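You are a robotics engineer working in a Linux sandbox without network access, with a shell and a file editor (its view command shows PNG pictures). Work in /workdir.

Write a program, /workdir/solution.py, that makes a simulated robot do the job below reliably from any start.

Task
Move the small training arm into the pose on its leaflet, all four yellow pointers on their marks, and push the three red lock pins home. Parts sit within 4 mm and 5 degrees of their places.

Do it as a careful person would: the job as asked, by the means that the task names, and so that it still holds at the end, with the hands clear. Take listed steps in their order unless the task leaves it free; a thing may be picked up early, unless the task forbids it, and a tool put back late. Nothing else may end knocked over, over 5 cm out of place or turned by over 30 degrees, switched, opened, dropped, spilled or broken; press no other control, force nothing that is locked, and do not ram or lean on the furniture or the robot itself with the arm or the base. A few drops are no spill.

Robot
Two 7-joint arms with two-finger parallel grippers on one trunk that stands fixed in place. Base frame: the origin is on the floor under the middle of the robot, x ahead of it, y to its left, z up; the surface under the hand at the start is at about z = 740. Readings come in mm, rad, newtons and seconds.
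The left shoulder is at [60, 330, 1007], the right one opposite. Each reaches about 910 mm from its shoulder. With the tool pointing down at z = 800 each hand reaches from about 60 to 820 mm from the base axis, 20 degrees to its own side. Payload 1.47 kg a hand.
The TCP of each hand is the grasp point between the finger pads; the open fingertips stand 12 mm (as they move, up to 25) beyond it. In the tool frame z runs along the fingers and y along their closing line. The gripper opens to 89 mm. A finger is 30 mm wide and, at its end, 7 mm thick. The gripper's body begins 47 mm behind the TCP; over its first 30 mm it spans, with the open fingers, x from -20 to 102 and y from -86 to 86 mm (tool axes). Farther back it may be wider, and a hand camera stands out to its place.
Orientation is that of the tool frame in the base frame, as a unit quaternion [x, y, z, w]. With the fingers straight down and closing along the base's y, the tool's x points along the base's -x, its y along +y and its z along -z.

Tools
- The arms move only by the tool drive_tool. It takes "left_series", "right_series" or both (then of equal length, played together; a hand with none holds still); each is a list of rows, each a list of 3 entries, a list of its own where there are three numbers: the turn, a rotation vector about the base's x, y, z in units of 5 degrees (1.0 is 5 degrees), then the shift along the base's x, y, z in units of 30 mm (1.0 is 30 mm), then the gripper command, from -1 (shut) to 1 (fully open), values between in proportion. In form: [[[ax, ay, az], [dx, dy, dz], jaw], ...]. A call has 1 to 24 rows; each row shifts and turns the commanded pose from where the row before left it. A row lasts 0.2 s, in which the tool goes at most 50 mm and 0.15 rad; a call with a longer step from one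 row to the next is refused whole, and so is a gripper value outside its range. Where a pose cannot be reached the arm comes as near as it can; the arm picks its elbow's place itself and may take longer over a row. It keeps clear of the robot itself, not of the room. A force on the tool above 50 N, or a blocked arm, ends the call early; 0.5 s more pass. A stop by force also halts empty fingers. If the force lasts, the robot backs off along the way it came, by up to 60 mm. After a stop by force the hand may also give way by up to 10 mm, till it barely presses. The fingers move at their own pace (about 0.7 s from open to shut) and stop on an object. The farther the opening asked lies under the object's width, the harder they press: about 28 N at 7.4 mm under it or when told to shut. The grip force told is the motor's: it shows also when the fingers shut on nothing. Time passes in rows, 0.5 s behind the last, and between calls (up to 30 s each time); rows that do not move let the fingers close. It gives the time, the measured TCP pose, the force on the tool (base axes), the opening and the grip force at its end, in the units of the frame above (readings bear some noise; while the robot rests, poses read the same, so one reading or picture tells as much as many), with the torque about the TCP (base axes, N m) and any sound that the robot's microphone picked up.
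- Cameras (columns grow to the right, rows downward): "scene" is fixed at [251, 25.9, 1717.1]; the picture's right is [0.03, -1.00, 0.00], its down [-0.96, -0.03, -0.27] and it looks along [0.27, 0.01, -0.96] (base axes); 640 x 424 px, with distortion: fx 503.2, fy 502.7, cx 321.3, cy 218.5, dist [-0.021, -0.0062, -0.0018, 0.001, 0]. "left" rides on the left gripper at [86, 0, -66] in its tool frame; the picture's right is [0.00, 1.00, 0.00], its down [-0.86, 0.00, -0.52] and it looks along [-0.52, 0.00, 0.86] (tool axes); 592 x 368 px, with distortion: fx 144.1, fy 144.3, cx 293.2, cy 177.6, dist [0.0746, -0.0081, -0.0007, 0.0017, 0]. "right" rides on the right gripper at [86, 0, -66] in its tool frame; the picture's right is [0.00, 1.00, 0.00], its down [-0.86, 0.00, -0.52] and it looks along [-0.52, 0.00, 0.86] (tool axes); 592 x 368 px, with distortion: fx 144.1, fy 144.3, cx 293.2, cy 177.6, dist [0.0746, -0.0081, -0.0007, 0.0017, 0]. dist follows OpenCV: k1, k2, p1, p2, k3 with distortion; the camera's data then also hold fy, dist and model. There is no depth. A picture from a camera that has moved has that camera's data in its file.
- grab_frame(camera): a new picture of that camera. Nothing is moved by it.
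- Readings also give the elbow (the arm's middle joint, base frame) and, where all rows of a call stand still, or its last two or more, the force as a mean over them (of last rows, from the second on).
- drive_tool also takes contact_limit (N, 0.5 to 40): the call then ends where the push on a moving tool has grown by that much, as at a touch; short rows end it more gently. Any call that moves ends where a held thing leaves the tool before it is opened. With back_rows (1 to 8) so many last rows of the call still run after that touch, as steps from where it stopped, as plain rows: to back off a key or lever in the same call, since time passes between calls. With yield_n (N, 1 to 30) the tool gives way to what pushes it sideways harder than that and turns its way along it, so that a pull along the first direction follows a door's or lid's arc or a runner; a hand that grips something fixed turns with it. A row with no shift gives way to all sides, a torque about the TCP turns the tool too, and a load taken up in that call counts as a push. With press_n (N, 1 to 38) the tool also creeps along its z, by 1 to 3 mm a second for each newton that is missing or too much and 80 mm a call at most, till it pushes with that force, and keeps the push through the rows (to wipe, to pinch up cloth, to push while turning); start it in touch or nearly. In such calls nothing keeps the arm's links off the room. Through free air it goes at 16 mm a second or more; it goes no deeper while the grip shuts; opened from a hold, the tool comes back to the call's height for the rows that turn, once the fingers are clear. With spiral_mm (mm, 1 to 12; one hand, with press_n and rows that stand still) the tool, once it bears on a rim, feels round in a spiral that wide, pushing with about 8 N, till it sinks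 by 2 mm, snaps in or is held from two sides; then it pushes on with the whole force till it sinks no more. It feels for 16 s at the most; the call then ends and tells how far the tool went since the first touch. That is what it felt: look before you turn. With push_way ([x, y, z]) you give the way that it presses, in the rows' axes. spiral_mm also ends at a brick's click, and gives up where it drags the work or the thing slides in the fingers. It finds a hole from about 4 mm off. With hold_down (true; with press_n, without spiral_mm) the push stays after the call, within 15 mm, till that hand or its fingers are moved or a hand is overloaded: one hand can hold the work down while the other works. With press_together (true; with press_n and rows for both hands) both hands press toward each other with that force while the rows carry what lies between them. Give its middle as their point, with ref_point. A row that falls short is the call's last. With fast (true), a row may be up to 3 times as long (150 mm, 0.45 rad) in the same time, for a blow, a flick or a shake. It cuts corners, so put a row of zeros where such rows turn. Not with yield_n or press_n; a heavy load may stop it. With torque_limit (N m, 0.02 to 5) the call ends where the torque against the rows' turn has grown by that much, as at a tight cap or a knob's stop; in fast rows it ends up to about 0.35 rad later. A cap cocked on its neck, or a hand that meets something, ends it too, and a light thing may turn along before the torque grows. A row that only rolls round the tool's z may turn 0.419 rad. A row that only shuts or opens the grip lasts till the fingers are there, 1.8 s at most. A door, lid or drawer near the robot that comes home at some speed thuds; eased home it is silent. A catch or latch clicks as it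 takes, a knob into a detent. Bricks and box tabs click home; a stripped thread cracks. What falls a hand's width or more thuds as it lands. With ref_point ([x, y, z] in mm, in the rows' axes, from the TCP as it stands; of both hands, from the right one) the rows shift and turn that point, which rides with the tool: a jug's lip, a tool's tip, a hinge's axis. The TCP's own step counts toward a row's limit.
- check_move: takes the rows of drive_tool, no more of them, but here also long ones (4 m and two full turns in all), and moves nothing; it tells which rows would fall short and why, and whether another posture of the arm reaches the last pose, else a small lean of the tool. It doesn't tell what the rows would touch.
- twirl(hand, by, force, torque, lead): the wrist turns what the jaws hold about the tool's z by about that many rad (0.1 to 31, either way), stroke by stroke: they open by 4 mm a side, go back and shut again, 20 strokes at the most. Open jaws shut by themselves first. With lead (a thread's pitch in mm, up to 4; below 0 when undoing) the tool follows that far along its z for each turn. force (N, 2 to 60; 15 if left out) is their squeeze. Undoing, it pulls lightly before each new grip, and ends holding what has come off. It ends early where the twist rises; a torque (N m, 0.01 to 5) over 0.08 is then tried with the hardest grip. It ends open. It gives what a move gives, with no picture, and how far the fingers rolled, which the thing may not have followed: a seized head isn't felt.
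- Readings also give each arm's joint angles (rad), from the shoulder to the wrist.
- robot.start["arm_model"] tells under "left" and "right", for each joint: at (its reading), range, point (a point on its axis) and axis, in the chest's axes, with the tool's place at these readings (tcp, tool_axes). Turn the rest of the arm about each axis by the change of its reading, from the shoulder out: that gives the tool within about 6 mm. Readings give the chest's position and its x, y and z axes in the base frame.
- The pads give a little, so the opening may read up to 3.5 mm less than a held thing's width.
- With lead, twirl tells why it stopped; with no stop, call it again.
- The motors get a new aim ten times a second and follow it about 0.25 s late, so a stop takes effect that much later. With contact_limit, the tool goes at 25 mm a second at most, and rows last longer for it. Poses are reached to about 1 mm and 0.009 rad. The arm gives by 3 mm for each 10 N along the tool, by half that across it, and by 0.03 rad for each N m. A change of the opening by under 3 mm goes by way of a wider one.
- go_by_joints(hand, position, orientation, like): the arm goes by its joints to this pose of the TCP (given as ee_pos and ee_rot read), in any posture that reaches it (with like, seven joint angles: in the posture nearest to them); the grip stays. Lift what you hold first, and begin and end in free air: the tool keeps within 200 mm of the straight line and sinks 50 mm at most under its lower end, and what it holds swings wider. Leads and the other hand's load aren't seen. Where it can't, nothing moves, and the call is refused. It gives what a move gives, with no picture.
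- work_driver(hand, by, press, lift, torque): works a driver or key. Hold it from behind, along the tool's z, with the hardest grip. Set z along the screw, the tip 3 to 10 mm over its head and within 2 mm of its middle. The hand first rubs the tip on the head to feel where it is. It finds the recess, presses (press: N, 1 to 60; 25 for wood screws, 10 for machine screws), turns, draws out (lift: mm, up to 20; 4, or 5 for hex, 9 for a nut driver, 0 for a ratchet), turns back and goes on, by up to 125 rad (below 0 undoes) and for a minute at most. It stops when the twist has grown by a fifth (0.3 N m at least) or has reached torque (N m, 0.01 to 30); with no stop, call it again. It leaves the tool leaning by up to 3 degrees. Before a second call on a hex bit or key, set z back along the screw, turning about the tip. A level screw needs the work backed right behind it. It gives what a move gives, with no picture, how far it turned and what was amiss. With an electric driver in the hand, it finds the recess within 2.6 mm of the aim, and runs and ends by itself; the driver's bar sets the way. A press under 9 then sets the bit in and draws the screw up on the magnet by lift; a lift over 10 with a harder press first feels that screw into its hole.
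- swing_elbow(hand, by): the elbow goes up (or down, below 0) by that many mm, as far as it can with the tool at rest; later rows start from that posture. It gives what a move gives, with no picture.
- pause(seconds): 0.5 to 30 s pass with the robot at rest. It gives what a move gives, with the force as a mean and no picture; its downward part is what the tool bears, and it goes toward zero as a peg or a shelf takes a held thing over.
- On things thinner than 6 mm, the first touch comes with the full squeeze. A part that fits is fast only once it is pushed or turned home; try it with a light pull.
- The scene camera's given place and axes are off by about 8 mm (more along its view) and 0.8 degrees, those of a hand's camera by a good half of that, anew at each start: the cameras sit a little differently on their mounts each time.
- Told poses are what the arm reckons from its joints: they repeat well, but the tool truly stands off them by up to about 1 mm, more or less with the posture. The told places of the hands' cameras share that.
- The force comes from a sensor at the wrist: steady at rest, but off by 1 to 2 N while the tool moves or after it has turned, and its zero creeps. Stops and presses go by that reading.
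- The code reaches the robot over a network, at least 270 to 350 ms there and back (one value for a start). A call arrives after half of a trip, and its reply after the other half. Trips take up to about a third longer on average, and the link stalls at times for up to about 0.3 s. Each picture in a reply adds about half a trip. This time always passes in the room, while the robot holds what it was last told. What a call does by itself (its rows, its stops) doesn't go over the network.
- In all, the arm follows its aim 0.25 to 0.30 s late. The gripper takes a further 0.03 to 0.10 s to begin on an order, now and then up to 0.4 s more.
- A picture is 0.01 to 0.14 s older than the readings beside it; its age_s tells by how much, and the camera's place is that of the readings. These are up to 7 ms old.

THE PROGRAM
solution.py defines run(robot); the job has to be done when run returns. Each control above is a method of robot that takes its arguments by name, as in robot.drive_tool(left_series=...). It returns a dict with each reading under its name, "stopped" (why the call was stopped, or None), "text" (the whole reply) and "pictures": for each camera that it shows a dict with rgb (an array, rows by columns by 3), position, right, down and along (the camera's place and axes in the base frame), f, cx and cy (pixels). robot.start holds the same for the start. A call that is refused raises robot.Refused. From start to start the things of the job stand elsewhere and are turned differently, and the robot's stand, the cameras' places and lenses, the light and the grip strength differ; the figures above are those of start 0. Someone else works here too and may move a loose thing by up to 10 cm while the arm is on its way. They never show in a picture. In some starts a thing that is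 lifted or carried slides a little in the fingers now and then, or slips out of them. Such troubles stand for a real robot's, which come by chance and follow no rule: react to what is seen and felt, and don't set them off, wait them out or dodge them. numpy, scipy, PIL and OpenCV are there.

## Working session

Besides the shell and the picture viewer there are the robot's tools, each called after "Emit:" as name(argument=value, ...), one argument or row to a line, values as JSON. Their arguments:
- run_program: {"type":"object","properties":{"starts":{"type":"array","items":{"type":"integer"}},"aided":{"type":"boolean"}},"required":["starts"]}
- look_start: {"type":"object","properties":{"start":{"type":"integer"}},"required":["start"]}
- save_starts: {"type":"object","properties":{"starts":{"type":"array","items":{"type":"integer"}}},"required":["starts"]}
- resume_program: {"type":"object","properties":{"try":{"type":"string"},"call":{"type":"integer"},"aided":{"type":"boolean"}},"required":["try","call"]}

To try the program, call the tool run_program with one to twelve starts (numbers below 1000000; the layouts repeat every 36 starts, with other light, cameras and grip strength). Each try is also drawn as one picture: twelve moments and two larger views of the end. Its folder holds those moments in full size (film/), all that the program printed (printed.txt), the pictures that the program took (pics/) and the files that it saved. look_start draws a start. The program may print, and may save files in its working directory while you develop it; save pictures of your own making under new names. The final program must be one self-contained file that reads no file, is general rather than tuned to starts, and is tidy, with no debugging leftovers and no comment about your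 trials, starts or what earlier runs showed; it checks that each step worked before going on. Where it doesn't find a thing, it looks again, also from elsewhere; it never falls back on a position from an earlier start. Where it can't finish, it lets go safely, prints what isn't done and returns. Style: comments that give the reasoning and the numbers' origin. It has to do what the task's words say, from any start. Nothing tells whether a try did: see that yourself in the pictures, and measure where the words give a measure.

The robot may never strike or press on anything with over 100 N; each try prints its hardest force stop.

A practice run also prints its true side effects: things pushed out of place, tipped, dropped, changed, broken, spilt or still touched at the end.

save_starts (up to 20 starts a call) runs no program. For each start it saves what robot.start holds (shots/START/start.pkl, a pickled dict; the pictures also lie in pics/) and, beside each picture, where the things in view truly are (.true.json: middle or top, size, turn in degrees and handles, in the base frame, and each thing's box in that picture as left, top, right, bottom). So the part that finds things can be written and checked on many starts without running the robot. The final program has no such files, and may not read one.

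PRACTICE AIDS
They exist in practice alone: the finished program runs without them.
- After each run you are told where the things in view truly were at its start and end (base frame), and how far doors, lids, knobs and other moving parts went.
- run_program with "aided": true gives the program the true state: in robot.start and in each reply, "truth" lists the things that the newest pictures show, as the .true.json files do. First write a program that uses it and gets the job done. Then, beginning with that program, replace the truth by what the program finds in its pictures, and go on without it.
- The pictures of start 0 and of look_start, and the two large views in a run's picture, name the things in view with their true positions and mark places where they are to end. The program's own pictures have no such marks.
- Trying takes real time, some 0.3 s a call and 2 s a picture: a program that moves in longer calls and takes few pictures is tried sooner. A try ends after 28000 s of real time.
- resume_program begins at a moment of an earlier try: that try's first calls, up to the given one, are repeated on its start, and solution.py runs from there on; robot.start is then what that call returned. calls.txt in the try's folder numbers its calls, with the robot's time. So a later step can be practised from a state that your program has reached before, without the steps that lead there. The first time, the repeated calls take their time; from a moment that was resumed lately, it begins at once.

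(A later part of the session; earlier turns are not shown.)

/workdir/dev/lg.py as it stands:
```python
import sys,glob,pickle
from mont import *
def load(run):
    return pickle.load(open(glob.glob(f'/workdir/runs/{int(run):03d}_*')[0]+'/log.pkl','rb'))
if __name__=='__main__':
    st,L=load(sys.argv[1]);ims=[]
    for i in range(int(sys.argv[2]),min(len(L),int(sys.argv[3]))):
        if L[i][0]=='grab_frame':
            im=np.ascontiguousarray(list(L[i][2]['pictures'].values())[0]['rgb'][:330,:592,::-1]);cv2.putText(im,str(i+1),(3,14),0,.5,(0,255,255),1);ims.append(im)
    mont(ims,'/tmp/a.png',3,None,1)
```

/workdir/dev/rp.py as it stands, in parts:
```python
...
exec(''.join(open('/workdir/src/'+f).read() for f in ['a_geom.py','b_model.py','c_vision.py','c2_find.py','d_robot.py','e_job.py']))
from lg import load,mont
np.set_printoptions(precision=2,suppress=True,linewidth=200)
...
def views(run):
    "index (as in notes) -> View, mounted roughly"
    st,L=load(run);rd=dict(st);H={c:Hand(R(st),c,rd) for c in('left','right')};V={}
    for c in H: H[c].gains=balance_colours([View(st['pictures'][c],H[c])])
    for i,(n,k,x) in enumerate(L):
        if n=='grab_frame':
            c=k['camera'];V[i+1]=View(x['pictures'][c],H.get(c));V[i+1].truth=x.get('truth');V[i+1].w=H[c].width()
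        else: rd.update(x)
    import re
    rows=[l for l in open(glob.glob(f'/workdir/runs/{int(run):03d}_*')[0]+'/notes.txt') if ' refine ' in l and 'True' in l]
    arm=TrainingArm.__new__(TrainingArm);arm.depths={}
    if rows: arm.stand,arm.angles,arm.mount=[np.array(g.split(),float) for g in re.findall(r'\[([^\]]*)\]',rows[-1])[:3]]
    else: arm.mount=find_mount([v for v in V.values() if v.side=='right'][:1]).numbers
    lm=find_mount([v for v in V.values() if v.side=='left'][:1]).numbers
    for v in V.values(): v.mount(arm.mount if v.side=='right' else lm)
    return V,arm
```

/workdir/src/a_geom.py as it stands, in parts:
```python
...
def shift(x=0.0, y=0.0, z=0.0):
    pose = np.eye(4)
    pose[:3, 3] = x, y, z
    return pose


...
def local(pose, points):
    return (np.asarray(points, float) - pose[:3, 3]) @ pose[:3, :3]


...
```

```bash
cd /workdir; tail -n +12 runs/015*/notes.txt | cut -c1-190
```

```text
   93 39 lay_down [443.   22.1 748. ] 120.0
   99 43 close [682.1  44.4 748. ] right 100.84
   99 43 find_pin [668.4  47.5 748. ] 168.17
  102 44 grip right 16.0 15.0 [664.4  48.4 842.5]
  102 45 seen (array([2.2, 1. , 0. ]), np.float64(4.4)) 16.37
  106 47 seen (array([-1.5, -1.1,  0. ]), np.float64(-4.5)) 96.85
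  110 49 touch -0.6
  113 52 held [ 0.9  0.1 -1.8 10. ] 0.67
  115 53 pick right 8 True
  128 59 lay_down [ 450. -116.  748.] 90.0
  138 64 find_pin
  142 66 refine 1 True 0.64 [ 624.8 -164.6   -0.     0.8] [ 39.5  43.1 -96.1  45.5] [-3.9  1.   0.7  0.2  0.6  0.2] [40.0, 43.0, -96.0, 45.0]
  155 73 refine 1 True 0.75 [ 624.8 -164.5   -0.3    0.8] [  0.6  43.1 -96.1  45.5] [-3.9  1.   0.7  0.2  0.6  0.2] [0.4, 42.9, -96.1, 44.9]
  155 73 turn_joint 0 0.0
  161 75 refine 1 True 0.84 [ 625.1 -164.9   -0.6    0.7] [ -0.2  43.  -96.   44.9] [-3.9  1.   0.6  0.2  0.5  0.2] [0.4, 42.9, -96.1, 44.9]
  174 82 refine 1 True 0.86 [ 625.  -164.7   -0.6    0.7] [  0.   74.9 -96.   44.9] [-3.9  1.   0.6  0.2  0.6  0.2] [0.6, 74.9, -96.2, 44.8]
  174 82 turn_joint 1 75.0
  178 84 refine 1 True 0.86 [ 625.1 -164.8   -0.4    0.8] [  0.   74.9 -96.   44.9] [-3.9  1.   0.6  0.2  0.6  0.2] [0.6, 74.9, -96.2, 44.8]
  190 91 refine 1 True 0.94 [ 625.3 -164.7   -0.2    0.8] [  0.   74.9 -49.9  44.8] [-3.9  1.   0.6  0.2  0.6  0.2] [0.6, 74.9, -50.0, 44.8]
  190 91 turn_joint 2 -50.0
  195 93 refine 1 True 0.82 [ 625.1 -164.9   -0.2    0.8] [  0.   74.9 -49.9  44.8] [-3.9  1.   0.6  0.2  0.6  0.2] [0.6, 74.9, -50.0, 44.8]
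  210 101 refine 1 True 0.76 [ 625.6 -165.    -0.1    0.8] [ -0.1  75.4 -50.5 -59.6] [-3.9  1.   0.6  0.2  0.5  0.2] [0.6, 75.6, -50.8, -59.6]
  210 101 turn_joint 3 -60.0
  210 101 step
  231 109 refine 3 True 0.84 [ 625.2 -164.5   -0.5    0.7] [  0.2  75.6 -50.4 -59.7] [-3.8  0.9  0.5  0.2  0.5  0.2] [0.6, 75.6, -50.8, -59.6]
  231 109 measure {}
  242 113 close [ 453.  -132.7  748. ] right 97.83
  242 113 find_pin [ 453.  -114.7  748. ] 89.24
  244 114 grip right 16.0 15.0 [ 452.6 -146.8  842.5]
  244 115 seen (array([-0.7, -0.3,  0. ]), np.float64(0.8)) 0.81
  248 117 seen (array([-0.2,  1.2,  0. ]), np.float64(2.6)) 4.36
  253 119 touch -0.2
  255 122 held [ 1.2  0.3 -1.   3.2] 0.97
  257 123 pick right 1 True
  265 126 held [ 0.5  0.1 -0.7  3.5] 0.61
  265 126 refine 1 True 0.74 [ 625.2 -164.5   -0.7    0.7] [ -0.1  75.7 -50.5 -59.7] [-3.8  0.9  0.5  0.2  0.5  0.2] [0.6, 75.6, -50.8, -59.6]
  271 128 in [-9.2  0.3  0. ]
  274 129 ['heard: snap']
  274 129 pushed 16 [ 2.3  0.1 -0. ]
  278 132 insert turntable None
  278 132 step
  290 138 refine 3 True 0.87 [ 625.2 -164.4   -0.7    0.8] [ -0.5  75.4 -50.8 -59.7] [-3.9  0.8  0.6  0.2  0.5  0.2] [0.1, 75.5, -50.9, -59.7]
  290 138 measure {'turntable': 0.9}
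  299 142 close [450.6   9.2 748. ] right 31.29
  299 142 find_pin [444.6  21.2 748. ] 116.19
  308 144 grip right 16.0 15.0 [458.8  -7.7 842.5]
  308 145 seen (array([1.9, 0.1, 0. ]), np.float64(0.5)) 4.07
  311 147 seen (array([-0.3,  1.1,  0. ]), np.float64(3.7)) 28.82
  316 149 touch -0.2
  318 152 held [ 1.1 -0.1 -1.1  4.8] 0.97
  320 153 pick right 1 True
  325 155 held [ 0.5 -0.1 -0.8  4.9] 0.55
  325 155 refine 1 True 0.79 [ 625.3 -164.3   -0.7    0.8] [ -0.4  75.6 -50.9 -59.8] [-3.9  0.8  0.6  0.2  0.5  0.2] [0.1, 75.5, -50.9, -59.7]
  330 157 in [-13.8  -0.6   0.2]
  334 158 ['heard: snap']
  334 158 pushed 16 [ 0.6 -0.4  0.1]
  340 161 insert shoulder None
  340 161 step
  349 167 refine 3 True 0.83 [ 625.1 -164.5   -0.8    0.8] [ -0.7  75.4 -50.9 -59.8] [-3.9  0.8  0.6  0.2  0.5  0.2] [0.0, 75.4, -51.1, -59.8]
  349 167 measure {'turntable': 2.3, 'shoulder': 0.9}
  356 171 close [486.5 127.  748. ] right 103.01
  356 171 find_pin [492.8 138.  748. ] 58.28
  380 175 grip right 16.0 15.0 [476.  110.7 842.5]
  380 176 seen (array([1., 1., 0.]), np.float64(3.3)) 15.93
  384 178 seen (array([ 0.1, -1.6,  0. ]), np.float64(-4.6)) 3.05
  388 180 touch -0.3
  391 183 held [ 1.   0.1 -0.2  4.7] 0.94
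  393 184 pick right 1 True
  396 186 held [ 0.9 -0.1 -0.3  4.5] 0.58
  396 186 refine 1 True 0.81 [ 625.  -164.5   -0.9    0.8] [ -0.7  75.5 -50.9 -59.9] [-3.9  0.8  0.6  0.2  0.5  0.2] [0.0, 75.4, -51.1, -59.8]
  403 188 in [-8.3  0.3 -0.2]
  405 189 ['heard: snap']
  405 189 pushed 16 [0.8 1.8 0.1]
  410 192 insert elbow None
  410 192 step
  420 198 refine 3 True 0.82 [ 625.  -164.4   -0.8    0.8] [ -1.1  74.6 -50.9 -59.9] [-3.9  0.8  0.6  0.2  0.5  0.1] [-0.4, 74.7, -51.2, -59.9]
  420 198 measure {'turntable': 2.3, 'shoulder': 0.9, 'elbow': 1.5}
  420 198 step
  424 199 cpu 28.28
```

View /workdir/runs/015_start0/film.png

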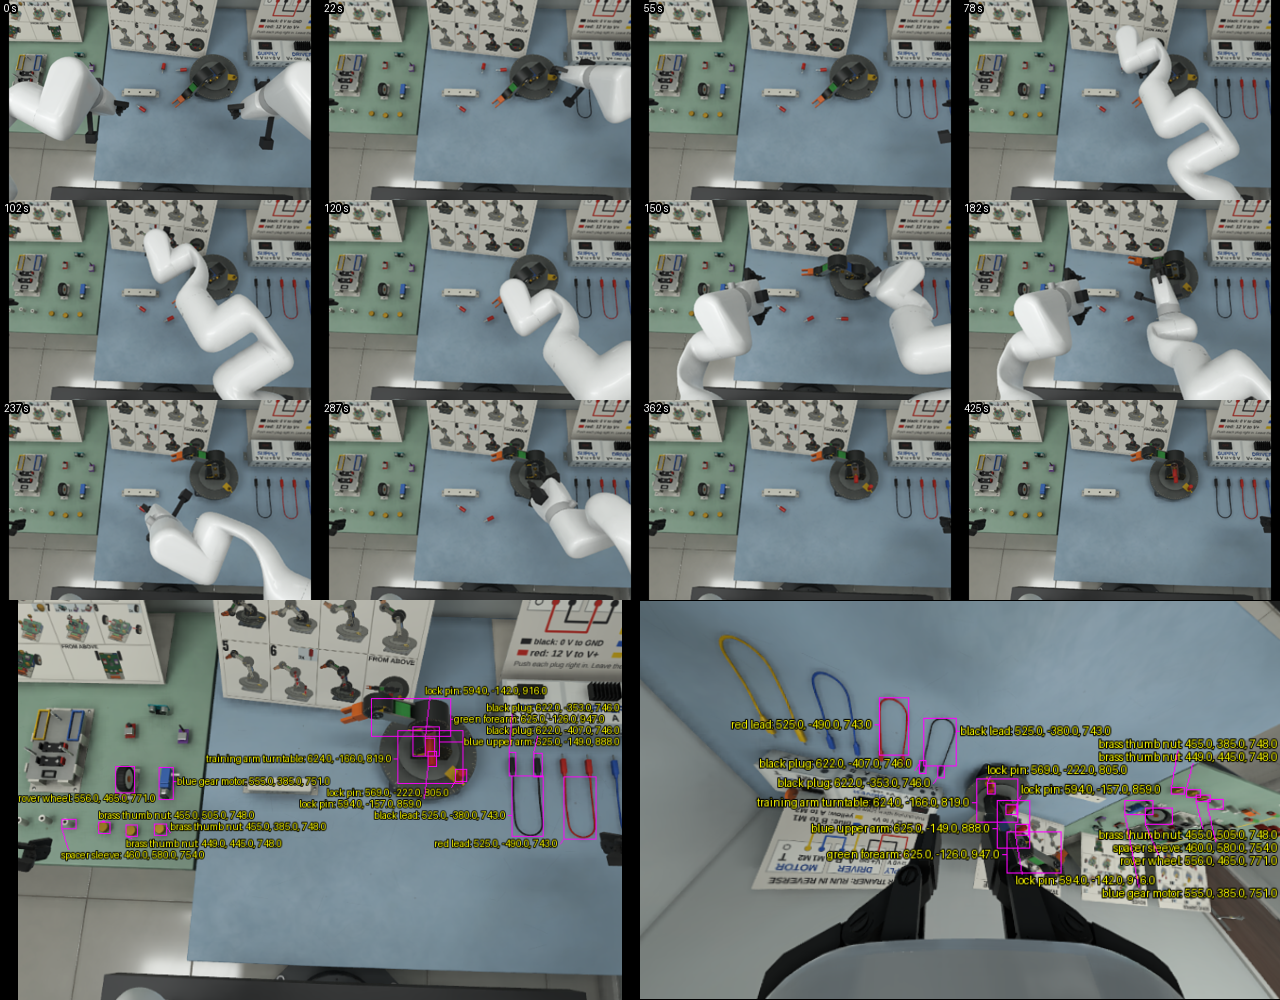

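```bash
cd /workdir/dev && cat > sm.py <<'E'
import sys,glob,re,numpy as np
for n in range(int(sys.argv[1]),int(sys.argv[-1])+1):
  for d in glob.glob(f'/workdir/runs/{n:03d}_*'):
    try: L=open(d+'/notes.txt').read().split('\n')
    except FileNotFoundError: print(d[14:],open(d+'/printed.txt').read());continue
    def g(k): return [l.split(k,1)[1].strip() for l in L if re.match(r' *\d+ \d+ '+k,l)]
    sq=lambda s:re.sub(r'\s+',' ',s).replace('[ ','[').replace(' ]',']')
    R=g('refine');sh=[float(r.split()[2]) for r in R]
    print('==',d[14:],L[-2],'| share min',min(sh,default=0),'fails',sum('False' in r for r in R),'| snaps',sum('snap' in l and 'heard' in l for l in L))
    if R: print('  last',sq(R[-1]),g('measure')[-1:])
    print('  in',sq(' '.join(g('in ')))); print('  pushed',sq(' '.join(g('pushed'))))
    print('  touch',*g('touch'),'| plain',*[c.split()[-1] for c in g('close')],'| grips',*[''.join(x.split()[0][0]+x.split()[1][:2]+'/'+x.split()[2][:-2]) for x in g('grip')])
    print('  held',sq(' '.join(g('held'))))
    for l in L:
        if re.search('TROUBLE|STOP|REFUSED|spiral|push_home|heard: (?!snap)',l) and 'step TROUBLE' not in l: print('  !',l[:200])
E
python sm.py 15
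```

```text
== 015_start0   424 199 cpu 28.28 | share min 0.64 fails 0 | snaps 3
  last 3 True 0.82 [625. -164.4 -0.8 0.8] [-1.1 74.6 -50.9 -59.9] [-3.9 0.8 0.6 0.2 0.5 0.1] [-0.4, 74.7, -51.2, -59.9] ["{'turntable': 2.3, 'shoulder': 0.9, 'elbow': 1.5}"]
  in [-9.2 0.3 0.] [-13.8 -0.6 0.2] [-8.3 0.3 -0.2]
  pushed 16 [2.3 0.1 -0.] 16 [0.6 -0.4 0.1] 16 [0.8 1.8 0.1]
  touch -0.4 -0.6 -0.2 -0.2 -0.3 | plain 146.16 100.84 97.83 31.29 103.01 | grips r16/15 r16/15 r16/15 r16/15 r16/15
  held [0.6 0.2 -2.4 8.8] 0.85 [0.9 0.1 -1.8 10.] 0.67 [1.2 0.3 -1. 3.2] 0.97 [0.5 0.1 -0.7 3.5] 0.61 [1.1 -0.1 -1.1 4.8] 0.97 [0.5 -0.1 -0.8 4.9] 0.55 [1. 0.1 -0.2 4.7] 0.94 [0.9 -0.1 -0.3 4.5] 0.58
```

Emit:
run_program(
  starts=[1,4,5,8],
  aided=true,
)

```text
start 1: the program ran to its end; ended at 466 s after 227 calls; force stops 0; side effects: none; picture: runs/016_start1/film.png
truly, at the start (base frame, mm): lock pin middle [691.0, 281.0, 748.0], turned -35.0 degrees; lock pin middle [480.0, 268.0, 748.0], turned 146.0 degrees; lock pin middle [600.0, 295.0, 748.0], turned 168.0 degrees; brass thumb nut middle [505.0, 435.0, 748.0], turned 90.0 degrees; green forearm middle [617.0, -46.0, 903.0], turned to -96.0 degrees (shut -105.0, open 20.0); brass thumb nut middle [499.0, 495.0, 748.0], turned 90.0 degrees; rover wheel middle [606.0, 515.0, 771.0], turned -180.0 degrees; blue gear motor middle [605.0, 435.0, 751.0], turned -90.0 degrees; brass thumb nut middle [505.0, 555.0, 748.0], turned 90.0 degrees; orange claw middle [576.0, 3.0, 829.0], turned to 45.0 degrees (shut -80.0, open 80.0); blue upper arm middle [648.0, -83.0, 871.0], turned to 43.0 degrees (shut 30.0, open 120.0); radio module middle [715.0, 410.0, 760.0], turned -88.0 degrees; spacer sleeve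 middle [510.0, 630.0, 754.0], turned 90.0 degrees; driver module middle [725.0, 530.0, 750.0], turned -84.0 degrees; range sensor middle [774.0, 470.0, 754.0], turned -92.0 degrees; training arm turntable middle [675.0, -116.0, 819.0], turned to 40.0 degrees (shut -60.0, open 60.0)
truly, at the end (base frame, mm): lock pin middle [644.0, -107.0, 859.0], turned 84.0 degrees; lock pin middle [619.0, -172.0, 805.0], turned 173.0 degrees; lock pin middle [644.0, -90.0, 915.0], turned -90.0 degrees; brass thumb nut middle [499.0, 495.0, 748.0], turned 90.0 degrees; brass thumb nut middle [505.0, 435.0, 748.0], turned 90.0 degrees; brass thumb nut middle [505.0, 555.0, 748.0], turned 90.0 degrees; spacer sleeve middle [510.0, 630.0, 754.0], turned 90.0 degrees; black lead middle [575.0, -330.0, 743.0]; red lead middle [575.0, -440.0, 743.0]; rover wheel middle [606.0, 515.0, 771.0], turned -180.0 degrees; blue gear motor middle [605.0, 435.0, 751.0], turned -90.0 degrees; black plug middle [672.0, -357.0, 746.0], turned -90.0 degrees; red plug middle [672.0, -413.0, 746.0], turned -90.0 degrees; black plug middle [672.0, -303.0, 746.0], turned -90.0 degrees; red plug middle [672.0, -467.0, 746.0], turned -90.0 degrees; green forearm middle [675.0, -74.0, 946.0], turned to -49.9 degrees (shut -105.0, open 20.0)
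truly, parts that move: green forearm turns from -105 (shut) to 20 (open) degrees: -96 at the start, -96.2 to -49.1 on the way, -49.9 at the end; orange claw turns from -80 (shut) to 80 (open) degrees: 45 at the start, -61.1 to 45 on the way, -61.1 at the end; blue upper arm turns from 30 (shut) to 120 (open) degrees: 43 at the start, 42.9 to 74.6 on the way, 73.6 at the end; training arm turntable turns from -60 (shut) to 60 (open) degrees: 40 at the start, -1.3 to 40 on the way, -0.5 at the end
Done.

start 4: the program crashed; ended at 253 s after 121 calls; force stops 0; side effects: none; picture: runs/016_start4/film.png
truly, at the start (base frame, mm): lock pin middle [553.0, -113.0, 748.0], turned 62.0 degrees; lock pin middle [706.0, 173.0, 748.0], turned 55.0 degrees; lock pin middle [684.0, 258.0, 748.0], turned -168.0 degrees; green forearm middle [617.0, -96.0, 903.0], turned to -96.0 degrees (shut -105.0, open 20.0); orange claw middle [576.0, -47.0, 829.0], turned to 45.0 degrees (shut -80.0, open 80.0); blue upper arm middle [648.0, -132.0, 871.0], turned to 43.0 degrees (shut 30.0, open 120.0); brass thumb nut middle [505.0, 385.0, 748.0], turned 90.0 degrees; training arm turntable middle [675.0, -166.0, 819.0], turned to 40.0 degrees (shut -60.0, open 60.0); blue gear motor middle [605.0, 385.0, 751.0], turned -90.0 degrees; brass thumb nut middle [499.0, 445.0, 748.0], turned 90.0 degrees
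truly, at the end (base frame, mm): lock pin middle [620.0, -223.0, 805.0], turned 145.0 degrees; lock pin middle [706.0, 173.0, 748.0], turned 55.0 degrees; lock pin middle [684.0, 258.0, 748.0], turned -168.0 degrees; orange claw middle [674.0, -35.0, 977.0], turned to -60.3 degrees (shut -80.0, open 80.0); leaflet middle [903.0, 70.0, 873.0], turned -89.0 degrees; green forearm middle [675.0, -126.0, 947.0], turned to -51.3 degrees (shut -105.0, open 20.0); blue upper arm middle [675.0, -150.0, 888.0], turned to 75.0 degrees (shut 30.0, open 120.0); training arm turntable middle [674.0, -166.0, 819.0], turned to 0.4 degrees (shut -60.0, open 60.0); radio module middle [715.0, 360.0, 760.0], turned -88.0 degrees; blue gear motor middle [605.0, 385.0, 751.0], turned -90.0 degrees; range sensor middle [774.0, 420.0, 754.0], turned -92.0 degrees; driver module middle [725.0, 480.0, 750.0], turned -84.0 degrees; black plug middle [672.0, -353.0, 746.0], turned -90.0 degrees
truly, parts that move: green forearm turns from -105 (shut) to 20 (open) degrees: -96 at the start, -96.5 to -50.6 on the way, -51.3 at the end; orange claw turns from -80 (shut) to 80 (open) degrees: 45 at the start, -60.3 to 45 on the way, -60.3 at the end; blue upper arm turns from 30 (shut) to 120 (open) degrees: 43 at the start, 42.8 to 75.1 on the way, 75 at the end; training arm turntable turns from -60 (shut) to 60 (open) degrees: 40 at the start, 0.4 to 40 on the way, 0.4 at the end
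Setback: the right hand did not arrive: stopped in row 1 (right hand): the held thing left the tool; the commanded pose is now the measured one
Setback: the right hand has no clear way back
Setback: the right hand has no clear way back
Setback: the right hand has no clear way back
Setback: the right hand has no clear way back
Setback: the right hand has no clear way back
Setback: the right hand has no clear way back
Setback: the right hand has no clear way back
Setback: the right hand has no clear way back
Setback: the right hand has no clear way back
Setback: the right hand has no clear way back
Setback: the right hand has no clear way back
Setback: the right hand has no clear way back
Setback: the right hand has no clear way back
Setback: the right hand has no clear way back
Setback: the right hand has no clear way back
Setback: the right hand has no clear way back
Setback: the right hand has no clear way back
Traceback (most recent call last):
  File "solution.py", line 1521, in run
    try: _run(_Spy(robot))
         ~~~~^^^^^^^^^^^^^
  File "solution.py", line 1475, in run
    job.rest(job.right)
    ~~~~~~~~^^^^^^^^^^^
  File "solution.py", line 1120, in rest
    raise Trouble(f"the {hand.side} hand has no clear way back")
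<run_path>.Trouble: the right hand has no clear way back

start 5: the program ran to its end; ended at 464 s after 209 calls; force stops 0; side effects: none; picture: runs/016_start5/film.png
truly, at the start (base frame, mm): lock pin middle [663.0, 250.0, 748.0], turned -58.0 degrees; lock pin middle [614.0, 18.0, 748.0], turned 166.0 degrees; lock pin middle [487.0, 13.0, 748.0], turned -31.0 degrees; green forearm middle [567.0, -96.0, 903.0], turned to -96.0 degrees (shut -105.0, open 20.0); orange claw middle [526.0, -47.0, 829.0], turned to 45.0 degrees (shut -80.0, open 80.0); blue upper arm middle [598.0, -132.0, 871.0], turned to 43.0 degrees (shut 30.0, open 120.0); brass thumb nut middle [455.0, 385.0, 748.0], turned 90.0 degrees; training arm turntable middle [625.0, -166.0, 819.0], turned to 40.0 degrees (shut -60.0, open 60.0); blue gear motor middle [555.0, 385.0, 751.0], turned -90.0 degrees; brass thumb nut middle [449.0, 445.0, 748.0], turned 90.0 degrees; radio module middle [665.0, 360.0, 760.0], turned -88.0 degrees; rover wheel middle [556.0, 465.0, 771.0], turned -180.0 degrees; brass thumb nut middle [455.0, 505.0, 748.0], turned 90.0 degrees
truly, at the end (base frame, mm): lock pin middle [594.0, -140.0, 915.0], turned -90.0 degrees; lock pin middle [594.0, -157.0, 859.0], turned -90.0 degrees; lock pin middle [569.0, -222.0, 805.0], turned 163.0 degrees; brass thumb nut middle [449.0, 445.0, 748.0], turned 90.0 degrees; brass thumb nut middle [455.0, 505.0, 748.0], turned 90.0 degrees; spacer sleeve middle [460.0, 580.0, 754.0], turned 90.0 degrees; brass thumb nut middle [455.0, 385.0, 748.0], turned 90.0 degrees; black lead middle [525.0, -380.0, 743.0]; rover wheel middle [556.0, 465.0, 771.0], turned -180.0 degrees; red lead middle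 [525.0, -490.0, 743.0]; green forearm middle [625.0, -124.0, 946.0], turned to -50.9 degrees (shut -105.0, open 20.0); blue upper arm middle [625.0, -148.0, 887.0], turned to 73.6 degrees (shut 30.0, open 120.0); blue gear motor middle [555.0, 385.0, 751.0], turned -90.0 degrees; black plug middle [622.0, -407.0, 746.0], turned -90.0 degrees; black plug middle [622.0, -353.0, 746.0], turned -90.0 degrees; red plug middle [622.0, -463.0, 746.0], turned -90.0 degrees
truly, parts that move: green forearm turns from -105 (shut) to 20 (open) degrees: -96 at the start, -96.2 to -50.4 on the way, -50.9 at the end; orange claw turns from -80 (shut) to 80 (open) degrees: 45 at the start, -59.9 to 45 on the way, -59.9 at the end; blue upper arm turns from 30 (shut) to 120 (open) degrees: 43 at the start, 42.6 to 74.5 on the way, 73.6 at the end; training arm turntable turns from -60 (shut) to 60 (open) degrees: 40 at the start, -0.5 to 40 on the way, -0.4 at the end
Setback: the pin is no longer where it was
Done.

start 8: the program ran to its end; ended at 361 s after 168 calls; force stops 0; side effects: none; picture: runs/016_start8/film.png
truly, at the start (base frame, mm): lock pin middle [746.0, 154.0, 748.0], turned 75.0 degrees; lock pin middle [545.0, 31.0, 748.0], turned 109.0 degrees; lock pin middle [615.0, -9.0, 748.0], turned -119.0 degrees; green forearm middle [667.0, -146.0, 903.0], turned to -96.0 degrees (shut -105.0, open 20.0); orange claw middle [626.0, -97.0, 829.0], turned to 45.0 degrees (shut -80.0, open 80.0); blue upper arm middle [698.0, -182.0, 871.0], turned to 43.0 degrees (shut 30.0, open 120.0); training arm turntable middle [725.0, -216.0, 819.0], turned to 40.0 degrees (shut -60.0, open 60.0); spacer sleeve middle [560.0, 530.0, 754.0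], turned 90.0 degrees; brass thumb nut middle [555.0, 455.0, 748.0], turned 90.0 degrees; brass thumb nut middle [549.0, 395.0, 748.0], turned 90.0 degrees
truly, at the end (base frame, mm): lock pin middle [694.0, -192.0, 916.0], turned -90.0 degrees; lock pin middle [694.0, -207.0, 859.0], turned -90.0 degrees; lock pin middle [669.0, -272.0, 805.0], turned 162.0 degrees; brass thumb nut middle [555.0, 455.0, 748.0], turned 90.0 degrees; spacer sleeve middle [560.0, 530.0, 754.0], turned 90.0 degrees; brass thumb nut middle [549.0, 395.0, 748.0], turned 90.0 degrees; brass thumb nut middle [555.0, 335.0, 748.0], turned 90.0 degrees; black lead middle [625.0, -430.0, 743.0]; green forearm middle [725.0, -175.0, 947.0], turned to -50.8 degrees (shut -105.0, open 20.0); rover wheel middle [656.0, 415.0, 771.0], turned -180.0 degrees; blue upper arm middle [725.0, -199.0, 888.0], turned to 74.6 degrees (shut 30.0, open 120.0); red lead middle [625.0, -540.0, 743.0]; training arm turntable middle [724.0, -216.0, 819.0], turned to -0.4 degrees (shut -60.0, open 60.0); blue gear motor middle [655.0, 335.0, 751.0], turned -90.0 degrees
truly, parts that move: green forearm turns from -105 (shut) to 20 (open) degrees: -96 at the start, -96.3 to -49.9 on the way, -50.8 at the end; orange claw turns from -80 (shut) to 80 (open) degrees: 45 at the start, -60.1 to 45 on the way, -60.1 at the end; blue upper arm turns from 30 (shut) to 120 (open) degrees: 43 at the start, 42.9 to 74.9 on the way, 74.6 at the end; training arm turntable turns from -60 (shut) to 60 (open) degrees: 40 at the start, -0.4 to 40 on the way, -0.4 at the end
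Done.
```

```bash
cd /workdir/dev; python sm.py 16 19
```

```text
== 016_start8   361 168 cpu 20.86 | share min 0.73 fails 0 | snaps 3
  last 3 True 0.8 [725.2 -213.7 -0.7 0.8] [-1. 74.8 -50.8 -60.1] [-2.6 1.4 -0.2 0.3 0.3 -0.3] [-0.4, 74.6, -50.8, -60.1] ["{'turntable': 2.1, 'shoulder': 0.9, 'elbow': 1.6}"]
  in [-8.9 0.5 0.5] [-9.4 -0.2 0.] [-9. -0. 0.5]
  pushed 16 [3.9 -0.2 -0.3] 16 [3.3 0.1 0.2] 16 [0.7 0.4 0.6]
  touch 0.6 0.8 -0.3 0.0 | plain 33.87 182.89 62.13 | grips r16/15 r16/15 l16/15 r16/15
  held [0.2 0. -1.4 3.4] 0.64 [0. -0.1 -1.6 2.7] 0.45 [-0.6 0. -2.1 3.3] 0.67 [-0.3 0.2 -1.7 0.7] 0.39 [-1.8 -0.2 -2. 3.2] 0.42 [0.6 -0.2 -0.4 5.] 0.97 [0.8 0. -0.3 4.6] 0.39
== 016_start4   252 121 cpu 30.14 | share min 0.75 fails 0 | snaps 1
  last 3 True 0.82 [675.2 -164.8 -0.3 0.7] [-0.5 74.8 -51. -59.9] [-1.3 -3. -14.3 -0.2 0.6 -0.] [0.4, 75.0, -51.3, -60.3] ['TROUBLE the right hand has no clear way back']
  in [-18.1 -0.5 -0.]
  pushed 16 [-0.6 1.8 1.8] 26 [2. 1.4 0.7]
  touch 0.06 0.2 | plain 21.96 36.98 73.22 | grips r16/30 r16/15
  held [-1.4 -0.2 -0.6 -1.4] 0.72 [0.5 -0.2 -0.5 5.1] 0.73 [0.3 -0. -0.5 0.1] 0.39
  !   170 80 STOP stopped in row 1 (right hand): the held thing left the tool; the commanded pose is now the measured one
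  !   170 80 lay_down TROUBLE the right hand did not arrive: stopped in row 1 (right hand): the held thing left the tool; the commanded pose is now the measured one
  !   221 106 STOP stopped in row 2 (right hand): it sank and bears again, or is held from two sides; the commanded pose is now the measured one
  !   221 106 spiral [-4.9  3.5  2.8] .585, -0.524]
  !   252 121 pick TROUBLE the right hand has no clear way back
  !   252 121 measure TROUBLE the right hand has no clear way back
  !   252 121 measure TROUBLE the right hand has no clear way back
  !   252 121 measure TROUBLE the right hand has no clear way back
  !   252 121 measure TROUBLE the right hand has no clear way back
  !   252 121 measure TROUBLE the right hand has no clear way back
  !   252 121 measure TROUBLE the right hand has no clear way back
  !   252 121 measure TROUBLE the right hand has no clear way back
  !   252 121 measure TROUBLE the right hand has no clear way back
  !   252 121 measure TROUBLE the right hand has no clear way back
  !   252 121 measure TROUBLE the right hand has no clear way back
  !   252 121 measure TROUBLE the right hand has no clear way back
  !   252 121 measure TROUBLE the right hand has no clear way back
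  !   252 121 measure TROUBLE the right hand has no clear way back
  !   252 121 measure TROUBLE the right hand has no clear way back
  !   252 121 measure TROUBLE the right hand has no clear way back
  !   252 121 measure TROUBLE the right hand has no clear way back
== 016_start5   464 209 cpu 26.91 | share min 0.72 fails 0 | snaps 4
  last 3 True 0.81 [625.4 -165.4 -0.5 0.7] [-1.1 73.6 -50.7 -59.5] [0.7 2.9 -1.9 -0.3 0.1 0.] [-0.4, 73.6, -50.9, -59.9] ["{'turntable': 1.3, 'shoulder': 0.9, 'elbow': 1.4}"]
  in [-8.3 1.2 0.5] [-14.5 -0.1 0.6] [-8.5 -0.3 0.6]
  pushed 16 [2.6 0.8 -0.2] 16 [0.6 1.1 0.6]
  touch 0.0 0.84 0.3 -0.04 0.0 | plain 48.91 34.08 99.87 8.52 27.35 | grips r16/0 r16/15 l16/0 r16/15 r16/30 r16/15
  held [0.4 -0.1 -0.9 5.3] 0.76 [0.4 -0.2 -0.7 4.4] 0.45 [-0.1 -0.1 -2.3 8.9] 0.73 [0.4 -0.1 -0.6 6.6] 1.0 [0.6 0.1 -0.5 4.8] 0.42 [1.8 0.4 -1.3 1.] 0.72 [0.9 0.1 -0.9 6.7] 0.88 [0.4 0.3 -0.5 3.] 0.42
  !    62 24 pick TROUBLE the pin is no longer where it was
  !   345 151 STOP stopped in row 2 (right hand): it sank and bears again, or is held from two sides; the commanded pose is now the measured one
  !   345 151 spiral [ 0.5 -0.3  0.9] 11]
== 016_start1   466 227 cpu 26.22 | share min 0.7 fails 0 | snaps 3
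  last 3 True 0.79 [675.6 -114.8 -0.7 0.7] [-1.2 73.7 -49.7 -60.7] [2.5 1.5 3. 0.2 0.1 0.] [-0.5, 73.6, -49.9, -61.1] ["{'turntable': 1.9, 'shoulder': 1.2, 'elbow': 2.1}"]
  in [-8.6 0.5 -0.1] [-13.9 -0.7 0.5] [-8.4 0.3 0.2]
  pushed 16 [2.6 0.8 0.1] 16 [0.9 -0.1 0.4] 16 [1.8 1.6 0.4]
  touch 0.1 0.1 0.04 0.1 0.24 0.0 | plain 48.48 10.21 57.66 | grips r16/15 r16/15 l16/0 r16/15 l16/0 r16/15
  held [1.8 0.1 -1.6 10.9] 0.61 [0.3 0.2 -0.8 3.3] 0.85 [0.7 0.1 -0.7 0.9] 0.48 [-1. 0. -0.7 -8.1] 0.42 [0.4 0.1 -1.1 5.4] 0.79 [0.6 0.3 -0.7 3.6] 0.39 [0.7 -0.2 -1.8 8.3] 0.67 [0.1 0.3 -0.7 4.7] 0.82 [0.7 0.2 -0.9 5.2] 0.45
```

```bash
cd /workdir/dev && sed -i "s/{int(run):03d}_\*/{runglob(run)}/" lg.py rp.py && sed -i "s/^def load/def runglob(r):\n    r=str(r).split('.');return '%03d_start%s'%(int(r[0]),r[1] if r[1:] else '*')\ndef load/" lg.py && sed -i "s/from lg import load,mont/from lg import load,mont,runglob/" rp.py && cat > tr.py <<'E'
"calls from..to with the nearest true pin in the tool frame"
from rp import *
st,L=load(sys.argv[1]);rd=dict(st)
for i,(n,k,x) in enumerate(L):
    if n!='grab_frame': rd.update(x)
    if not int(sys.argv[2])<=i+1<=int(sys.argv[3]): continue
    side=k.get('camera') or k.get('hand') or ('left' if 'left_series' in k else 'right')
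    T=shift(*rd[side+'_ee_pos']);T[:3,:3]=Rotation.from_quat(rd[side+'_ee_rot']).as_matrix()
    P=[t for t in x.get('truth',[]) if t['name']=='lock pin'] if n=='grab_frame' else []
    p=min(P,key=lambda t:np.linalg.norm(t['centre']-T[:3,3]),default=None)
    print(i+1,n[:5],side[0],len(k.get(side+'_series',[])),{a[:4]:b for a,b in k.items() if a in('contact_limit','press_n')} or '',T[:3,3],'w',rd[side+'_gripper_width'],rd[side+'_finger_force'],np.array(rd[side+'_ft_force']),(x['stopped'] or '')[:50],*([p['centre'],p['yaw'],p['tilt'],local(T,p['centre'])] if p else []))
E
python tr.py 16.4 70 121 | cut -c1-200; python lg.py 16.4 68 121; tail -n 42 ../runs/016_start4/notes.txt | head -8 | cut -c1-150
```

```text
70 drive r 11  [531.6 -99.2 839.5] w 32.5 0.1 [-1.   4.8 -1.2] 
71 grab_ r 0  [531.6 -99.2 839.5] w 32.5 0.1 [-1.   4.8 -1.2]  [553.0, -113.0, 748.0] 62.0 90 [-23.43  -0.66  92.04]
72 drive r 2 {'cont': 4} [ 550.6 -114.1  795.6] w 32.5 0.0 [0.4 0.2 0. ] 
73 grab_ r 0  [ 550.6 -114.1  795.6] w 32.5 0.0 [0.4 0.2 0. ]  [553.0, -113.0, 748.0] 62.0 90 [-22.67  -2.35  41.87]
74 drive r 1 {'cont': 4} [ 548.8 -112.7  784.8] w 32.5 0.0 [ 0.3 -0.1  0. ] 
75 drive r 10 {'cont': 3} [ 548.9 -112.7  769. ] w 32.5 0.1 [-0.5 -0.2  0.6] stopped in row 10 (right hand): the force on the t
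76 drive r 1  [ 548.7 -112.5  770. ] w 32.5 0.1 [ 0.  -0.1  0.2] 
77 drive r 1  [ 548.9 -112.6  771.2] w 15.9 27.5 [0.1 0.1 0.9] 
78 grab_ r 0  [ 548.9 -112.6  771.2] w 15.9 27.5 [0.1 0.1 0.9]  [552.0, -115.0, 748.0] 63.0 90 [-8.33  0.51 22.  ]
79 drive r 4  [530.7 -98.3 839.1] w 0.0 2.8 [-0.4 -0.3 -0.1] 
80 drive r 4  [530.5 -97.  838.3] w 0.0 20.4 [-0.5  1.6  0.5] stopped in row 1 (right hand): the held thing left
81 drive r 1  [531.7 -98.4 838.4] w 0.0 20.4 [-0.4 -0.2  0. ] 
82 drive r 11  [ 592.  -189.5  897.1] w 0.0 20.0 [ 0.6  0.1 -0.5] 
83 grab_ r 0  [ 592.  -189.5  897.1] w 0.0 20.0 [ 0.6  0.1 -0.5]  [494.0, -63.0, 748.0] 60.0 90 [-69.11 165.01 125.82]
84 drive r 5  [ 564.5 -132.5 1005.7] w 0.0 20.3 [ 1.2 -0.5 -1.5] 
85 grab_ r 0  [ 564.5 -132.5 1005.7] w 0.0 20.3 [ 1.2 -0.5 -1.5]  [494.0, -63.0, 748.0] 60.0 90 [ 88.62 237.91 108.42]
86 drive r 3  [ 579.6  -40.7 1065.7] w 0.0 20.0 [ 1.  -0.2 -0.8] 
87 grab_ r 0  [ 579.6  -40.7 1065.7] w 0.0 20.0 [ 1.  -0.2 -0.8]  [494.0, -63.0, 748.0] 60.0 90 [192.52 253.74  85.51]
88 drive r 12  [ 448.8   37.5 1017.4] w 0.0 20.5 [-0.1 -0.1 -0.3] 
89 grab_ r 0  [ 448.8   37.5 1017.4] w 0.0 20.5 [-0.1 -0.1 -0.3]  [494.0, -63.0, 748.0] 60.0 90 [ 11.85 138.2  255.89]
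90 drive r 5  [441.  -55.6 858.9] w 0.0 20.1 [-0.5  0.9  0.5] 
91 grab_ r 0  [441.  -55.6 858.9] w 0.0 20.1 [-0.5  0.9  0.5]  [494.0, -63.0, 748.0] 60.0 90 [ 37.12  -1.77 117.4 ]
92 drive r 4  [518.6 -76.3 843.1] w 31.9 0.0 [-0.5  1.1  0.8] 
93 grab_ r 0  [518.6 -76.3 843.1] w 31.9 0.0 [-0.5  1.1  0.8]  [494.0, -63.0, 748.0] 60.0 90 [-2.28 -1.56 99.09]
94 drive r 2 {'cont': 4} [507.1 -71.5 794.4] w 31.9 0.2 [-0.2 -0.3 -0.1] 
95 grab_ r 0  [507.1 -71.5 794.4] w 31.9 0.2 [-0.2 -0.3 -0.1]  [494.0, -63.0, 748.0] 60.0 90 [-2.92 -0.88 48.86]
96 drive r 1 {'cont': 4} [506.7 -70.7 784. ] w 31.9 0.1 [ 0.3 -0.2  0.1] 
97 drive r 10 {'cont': 3} [507.3 -71.7 768. ] w 31.9 0.0 [-0.3  0.   0.5] stopped in row 10 (right hand): the force on the t
98 drive r 1  [507.2 -71.5 769.2] w 31.9 0.1 [-0.2 -0.1  0.1] 
99 drive r 1  [507.2 -71.6 769.2] w 15.1 27.9 [-0.3 -0.4  0.2] 
100 grab_ r 0  [507.2 -71.6 769.2] w 15.1 27.9 [-0.3 -0.4  0.2]  [493.0, -64.0, 748.0] 61.0 90 [-10.01   0.19  24.67]
101 drive r 4  [517.6 -74.7 841.9] w 15.1 28.0 [-0.2  0.1 -0.5] 
102 drive r 20  [ 611.2 -240.9  882.2] w 15.1 27.8 [ 1.5 -1.2 -2.4] 
103 grab_ r 0  [ 611.2 -240.9  882.2] w 15.1 27.8 [ 1.5 -1.2 -2.4]  [619.0, -220.0, 866.0] 146.0 2 [-9.99  0.44 25.69]
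104 drive r 1 {'cont': 5} [ 611.2 -241.8  850.2] w 15.1 28.4 [ 0.1  0.4 -0.3] 
105 drive r 10 {'cont': 5} [ 611.3 -241.9  840.3] w 15.1 27.6 [ 0.2 -0.4  1.3] stopped in row 8 (right hand): the force on the to
106 drive r 2 {'pres': 8} [ 611.9 -247.3  826.4] w 15.1 27.6 [0.4 0.  1.6] stopped in row 2 (right hand): it sank and bears a
107 drive r 11 {'cont': 16} [ 611.6 -245.3  822.3] w 15.1 27.9 [ 1.8  2.8 -3.7] stopped in row 7 (right hand): the force on the to
108 drive r 9 {'cont': 26} [ 612.1 -243.9  820. ] w 15.1 28.1 [0.1 1.7 2.7] stopped in row 9 (right hand): the force on the to
109 drive r 1  [ 612.2 -243.5  820.4] w 15.1 27.4 [1.5 3.5 2.2] 
110 drive r 1  [ 612.1 -243.5  820.3] w 32.5 0.0 [ 0.2  0.  -0.1] 
111 drive r 7  [ 611.6 -244.5  881. ] w 32.5 0.0 [0.  0.2 0.1] 
112 drive r 8  [ 586.2 -288.4  859.8] w 32.5 0.1 [-1.  -0.1  2.1] 
113 grab_ r 0  [ 586.2 -288.4  859.8] w 32.5 0.1 [-1.  -0.1  2.1]  [620.0, -223.0, 805.0] 145.0 1 [46.61 -3.88 78.96]
114 drive r 23  [ 564.9 -133.4 1003.6] w 32.5 0.0 [-0.1 -5.2  2.3] 
115 grab_ r 0  [ 564.9 -133.4 1003.6] w 32.5 0.0 [-0.1 -5.2  2.3]  [620.0, -223.0, 805.0] 145.0 1 [174.39  46.07 134.05]
116 drive r 3  [ 577.9  -42.4 1062.8] w 32.5 0.1 [ 0.3 -5.2  2.3] 
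117 grab_ r 0  [ 577.9  -42.4 1062.8] w 32.5 0.1 [ 0.3 -5.2  2.3]  [620.0, -223.0, 805.0] 145.0 1 [296.67  69.95  89.14]
118 drive r 16  [ 464.4   22.5 1022.6] w 32.5 0.0 [-1.  -1.8  2.2] 
119 grab_ r 0  [ 464.4   22.5 1022.6] w 32.5 0.0 [-1.  -1.8  2.2]  [620.0, -223.0, 805.0] 145.0 1 [-206.65 -166.3   247.94]
120 drive r 10  [654.4  88.  831.8] w 32.5 0.0 [-1.1 -0.1  1.8] 
121 grab_ r 0  [654.4  88.  831.8] w 32.5 0.0 [-1.1 -0.1  1.8]  [706.0, 173.0, 748.0] 55.0 90 [ 59.49 -10.57 115.15]
  231 111 step
  242 117 refine 3 True 0.82 [ 675.2 -164.8   -0.3    0.7] [ -0.5  74.8 -51.  -59.9] [ -1.3  -3.  -14.3  -0.2   0.6  -0. ] [0.4, 75.0, -51.3, -60.3]
  242 117 measure {'turntable': 1.8}
  252 121 close [714.6 165.8 748. ] right 73.22
  252 121 find_pin [703.9 173.5 748. ] 144.58
  252 121 pick right 1 False
  252 121 pick right 8 False
  252 121 pick TROUBLE the right hand has no clear way back
```

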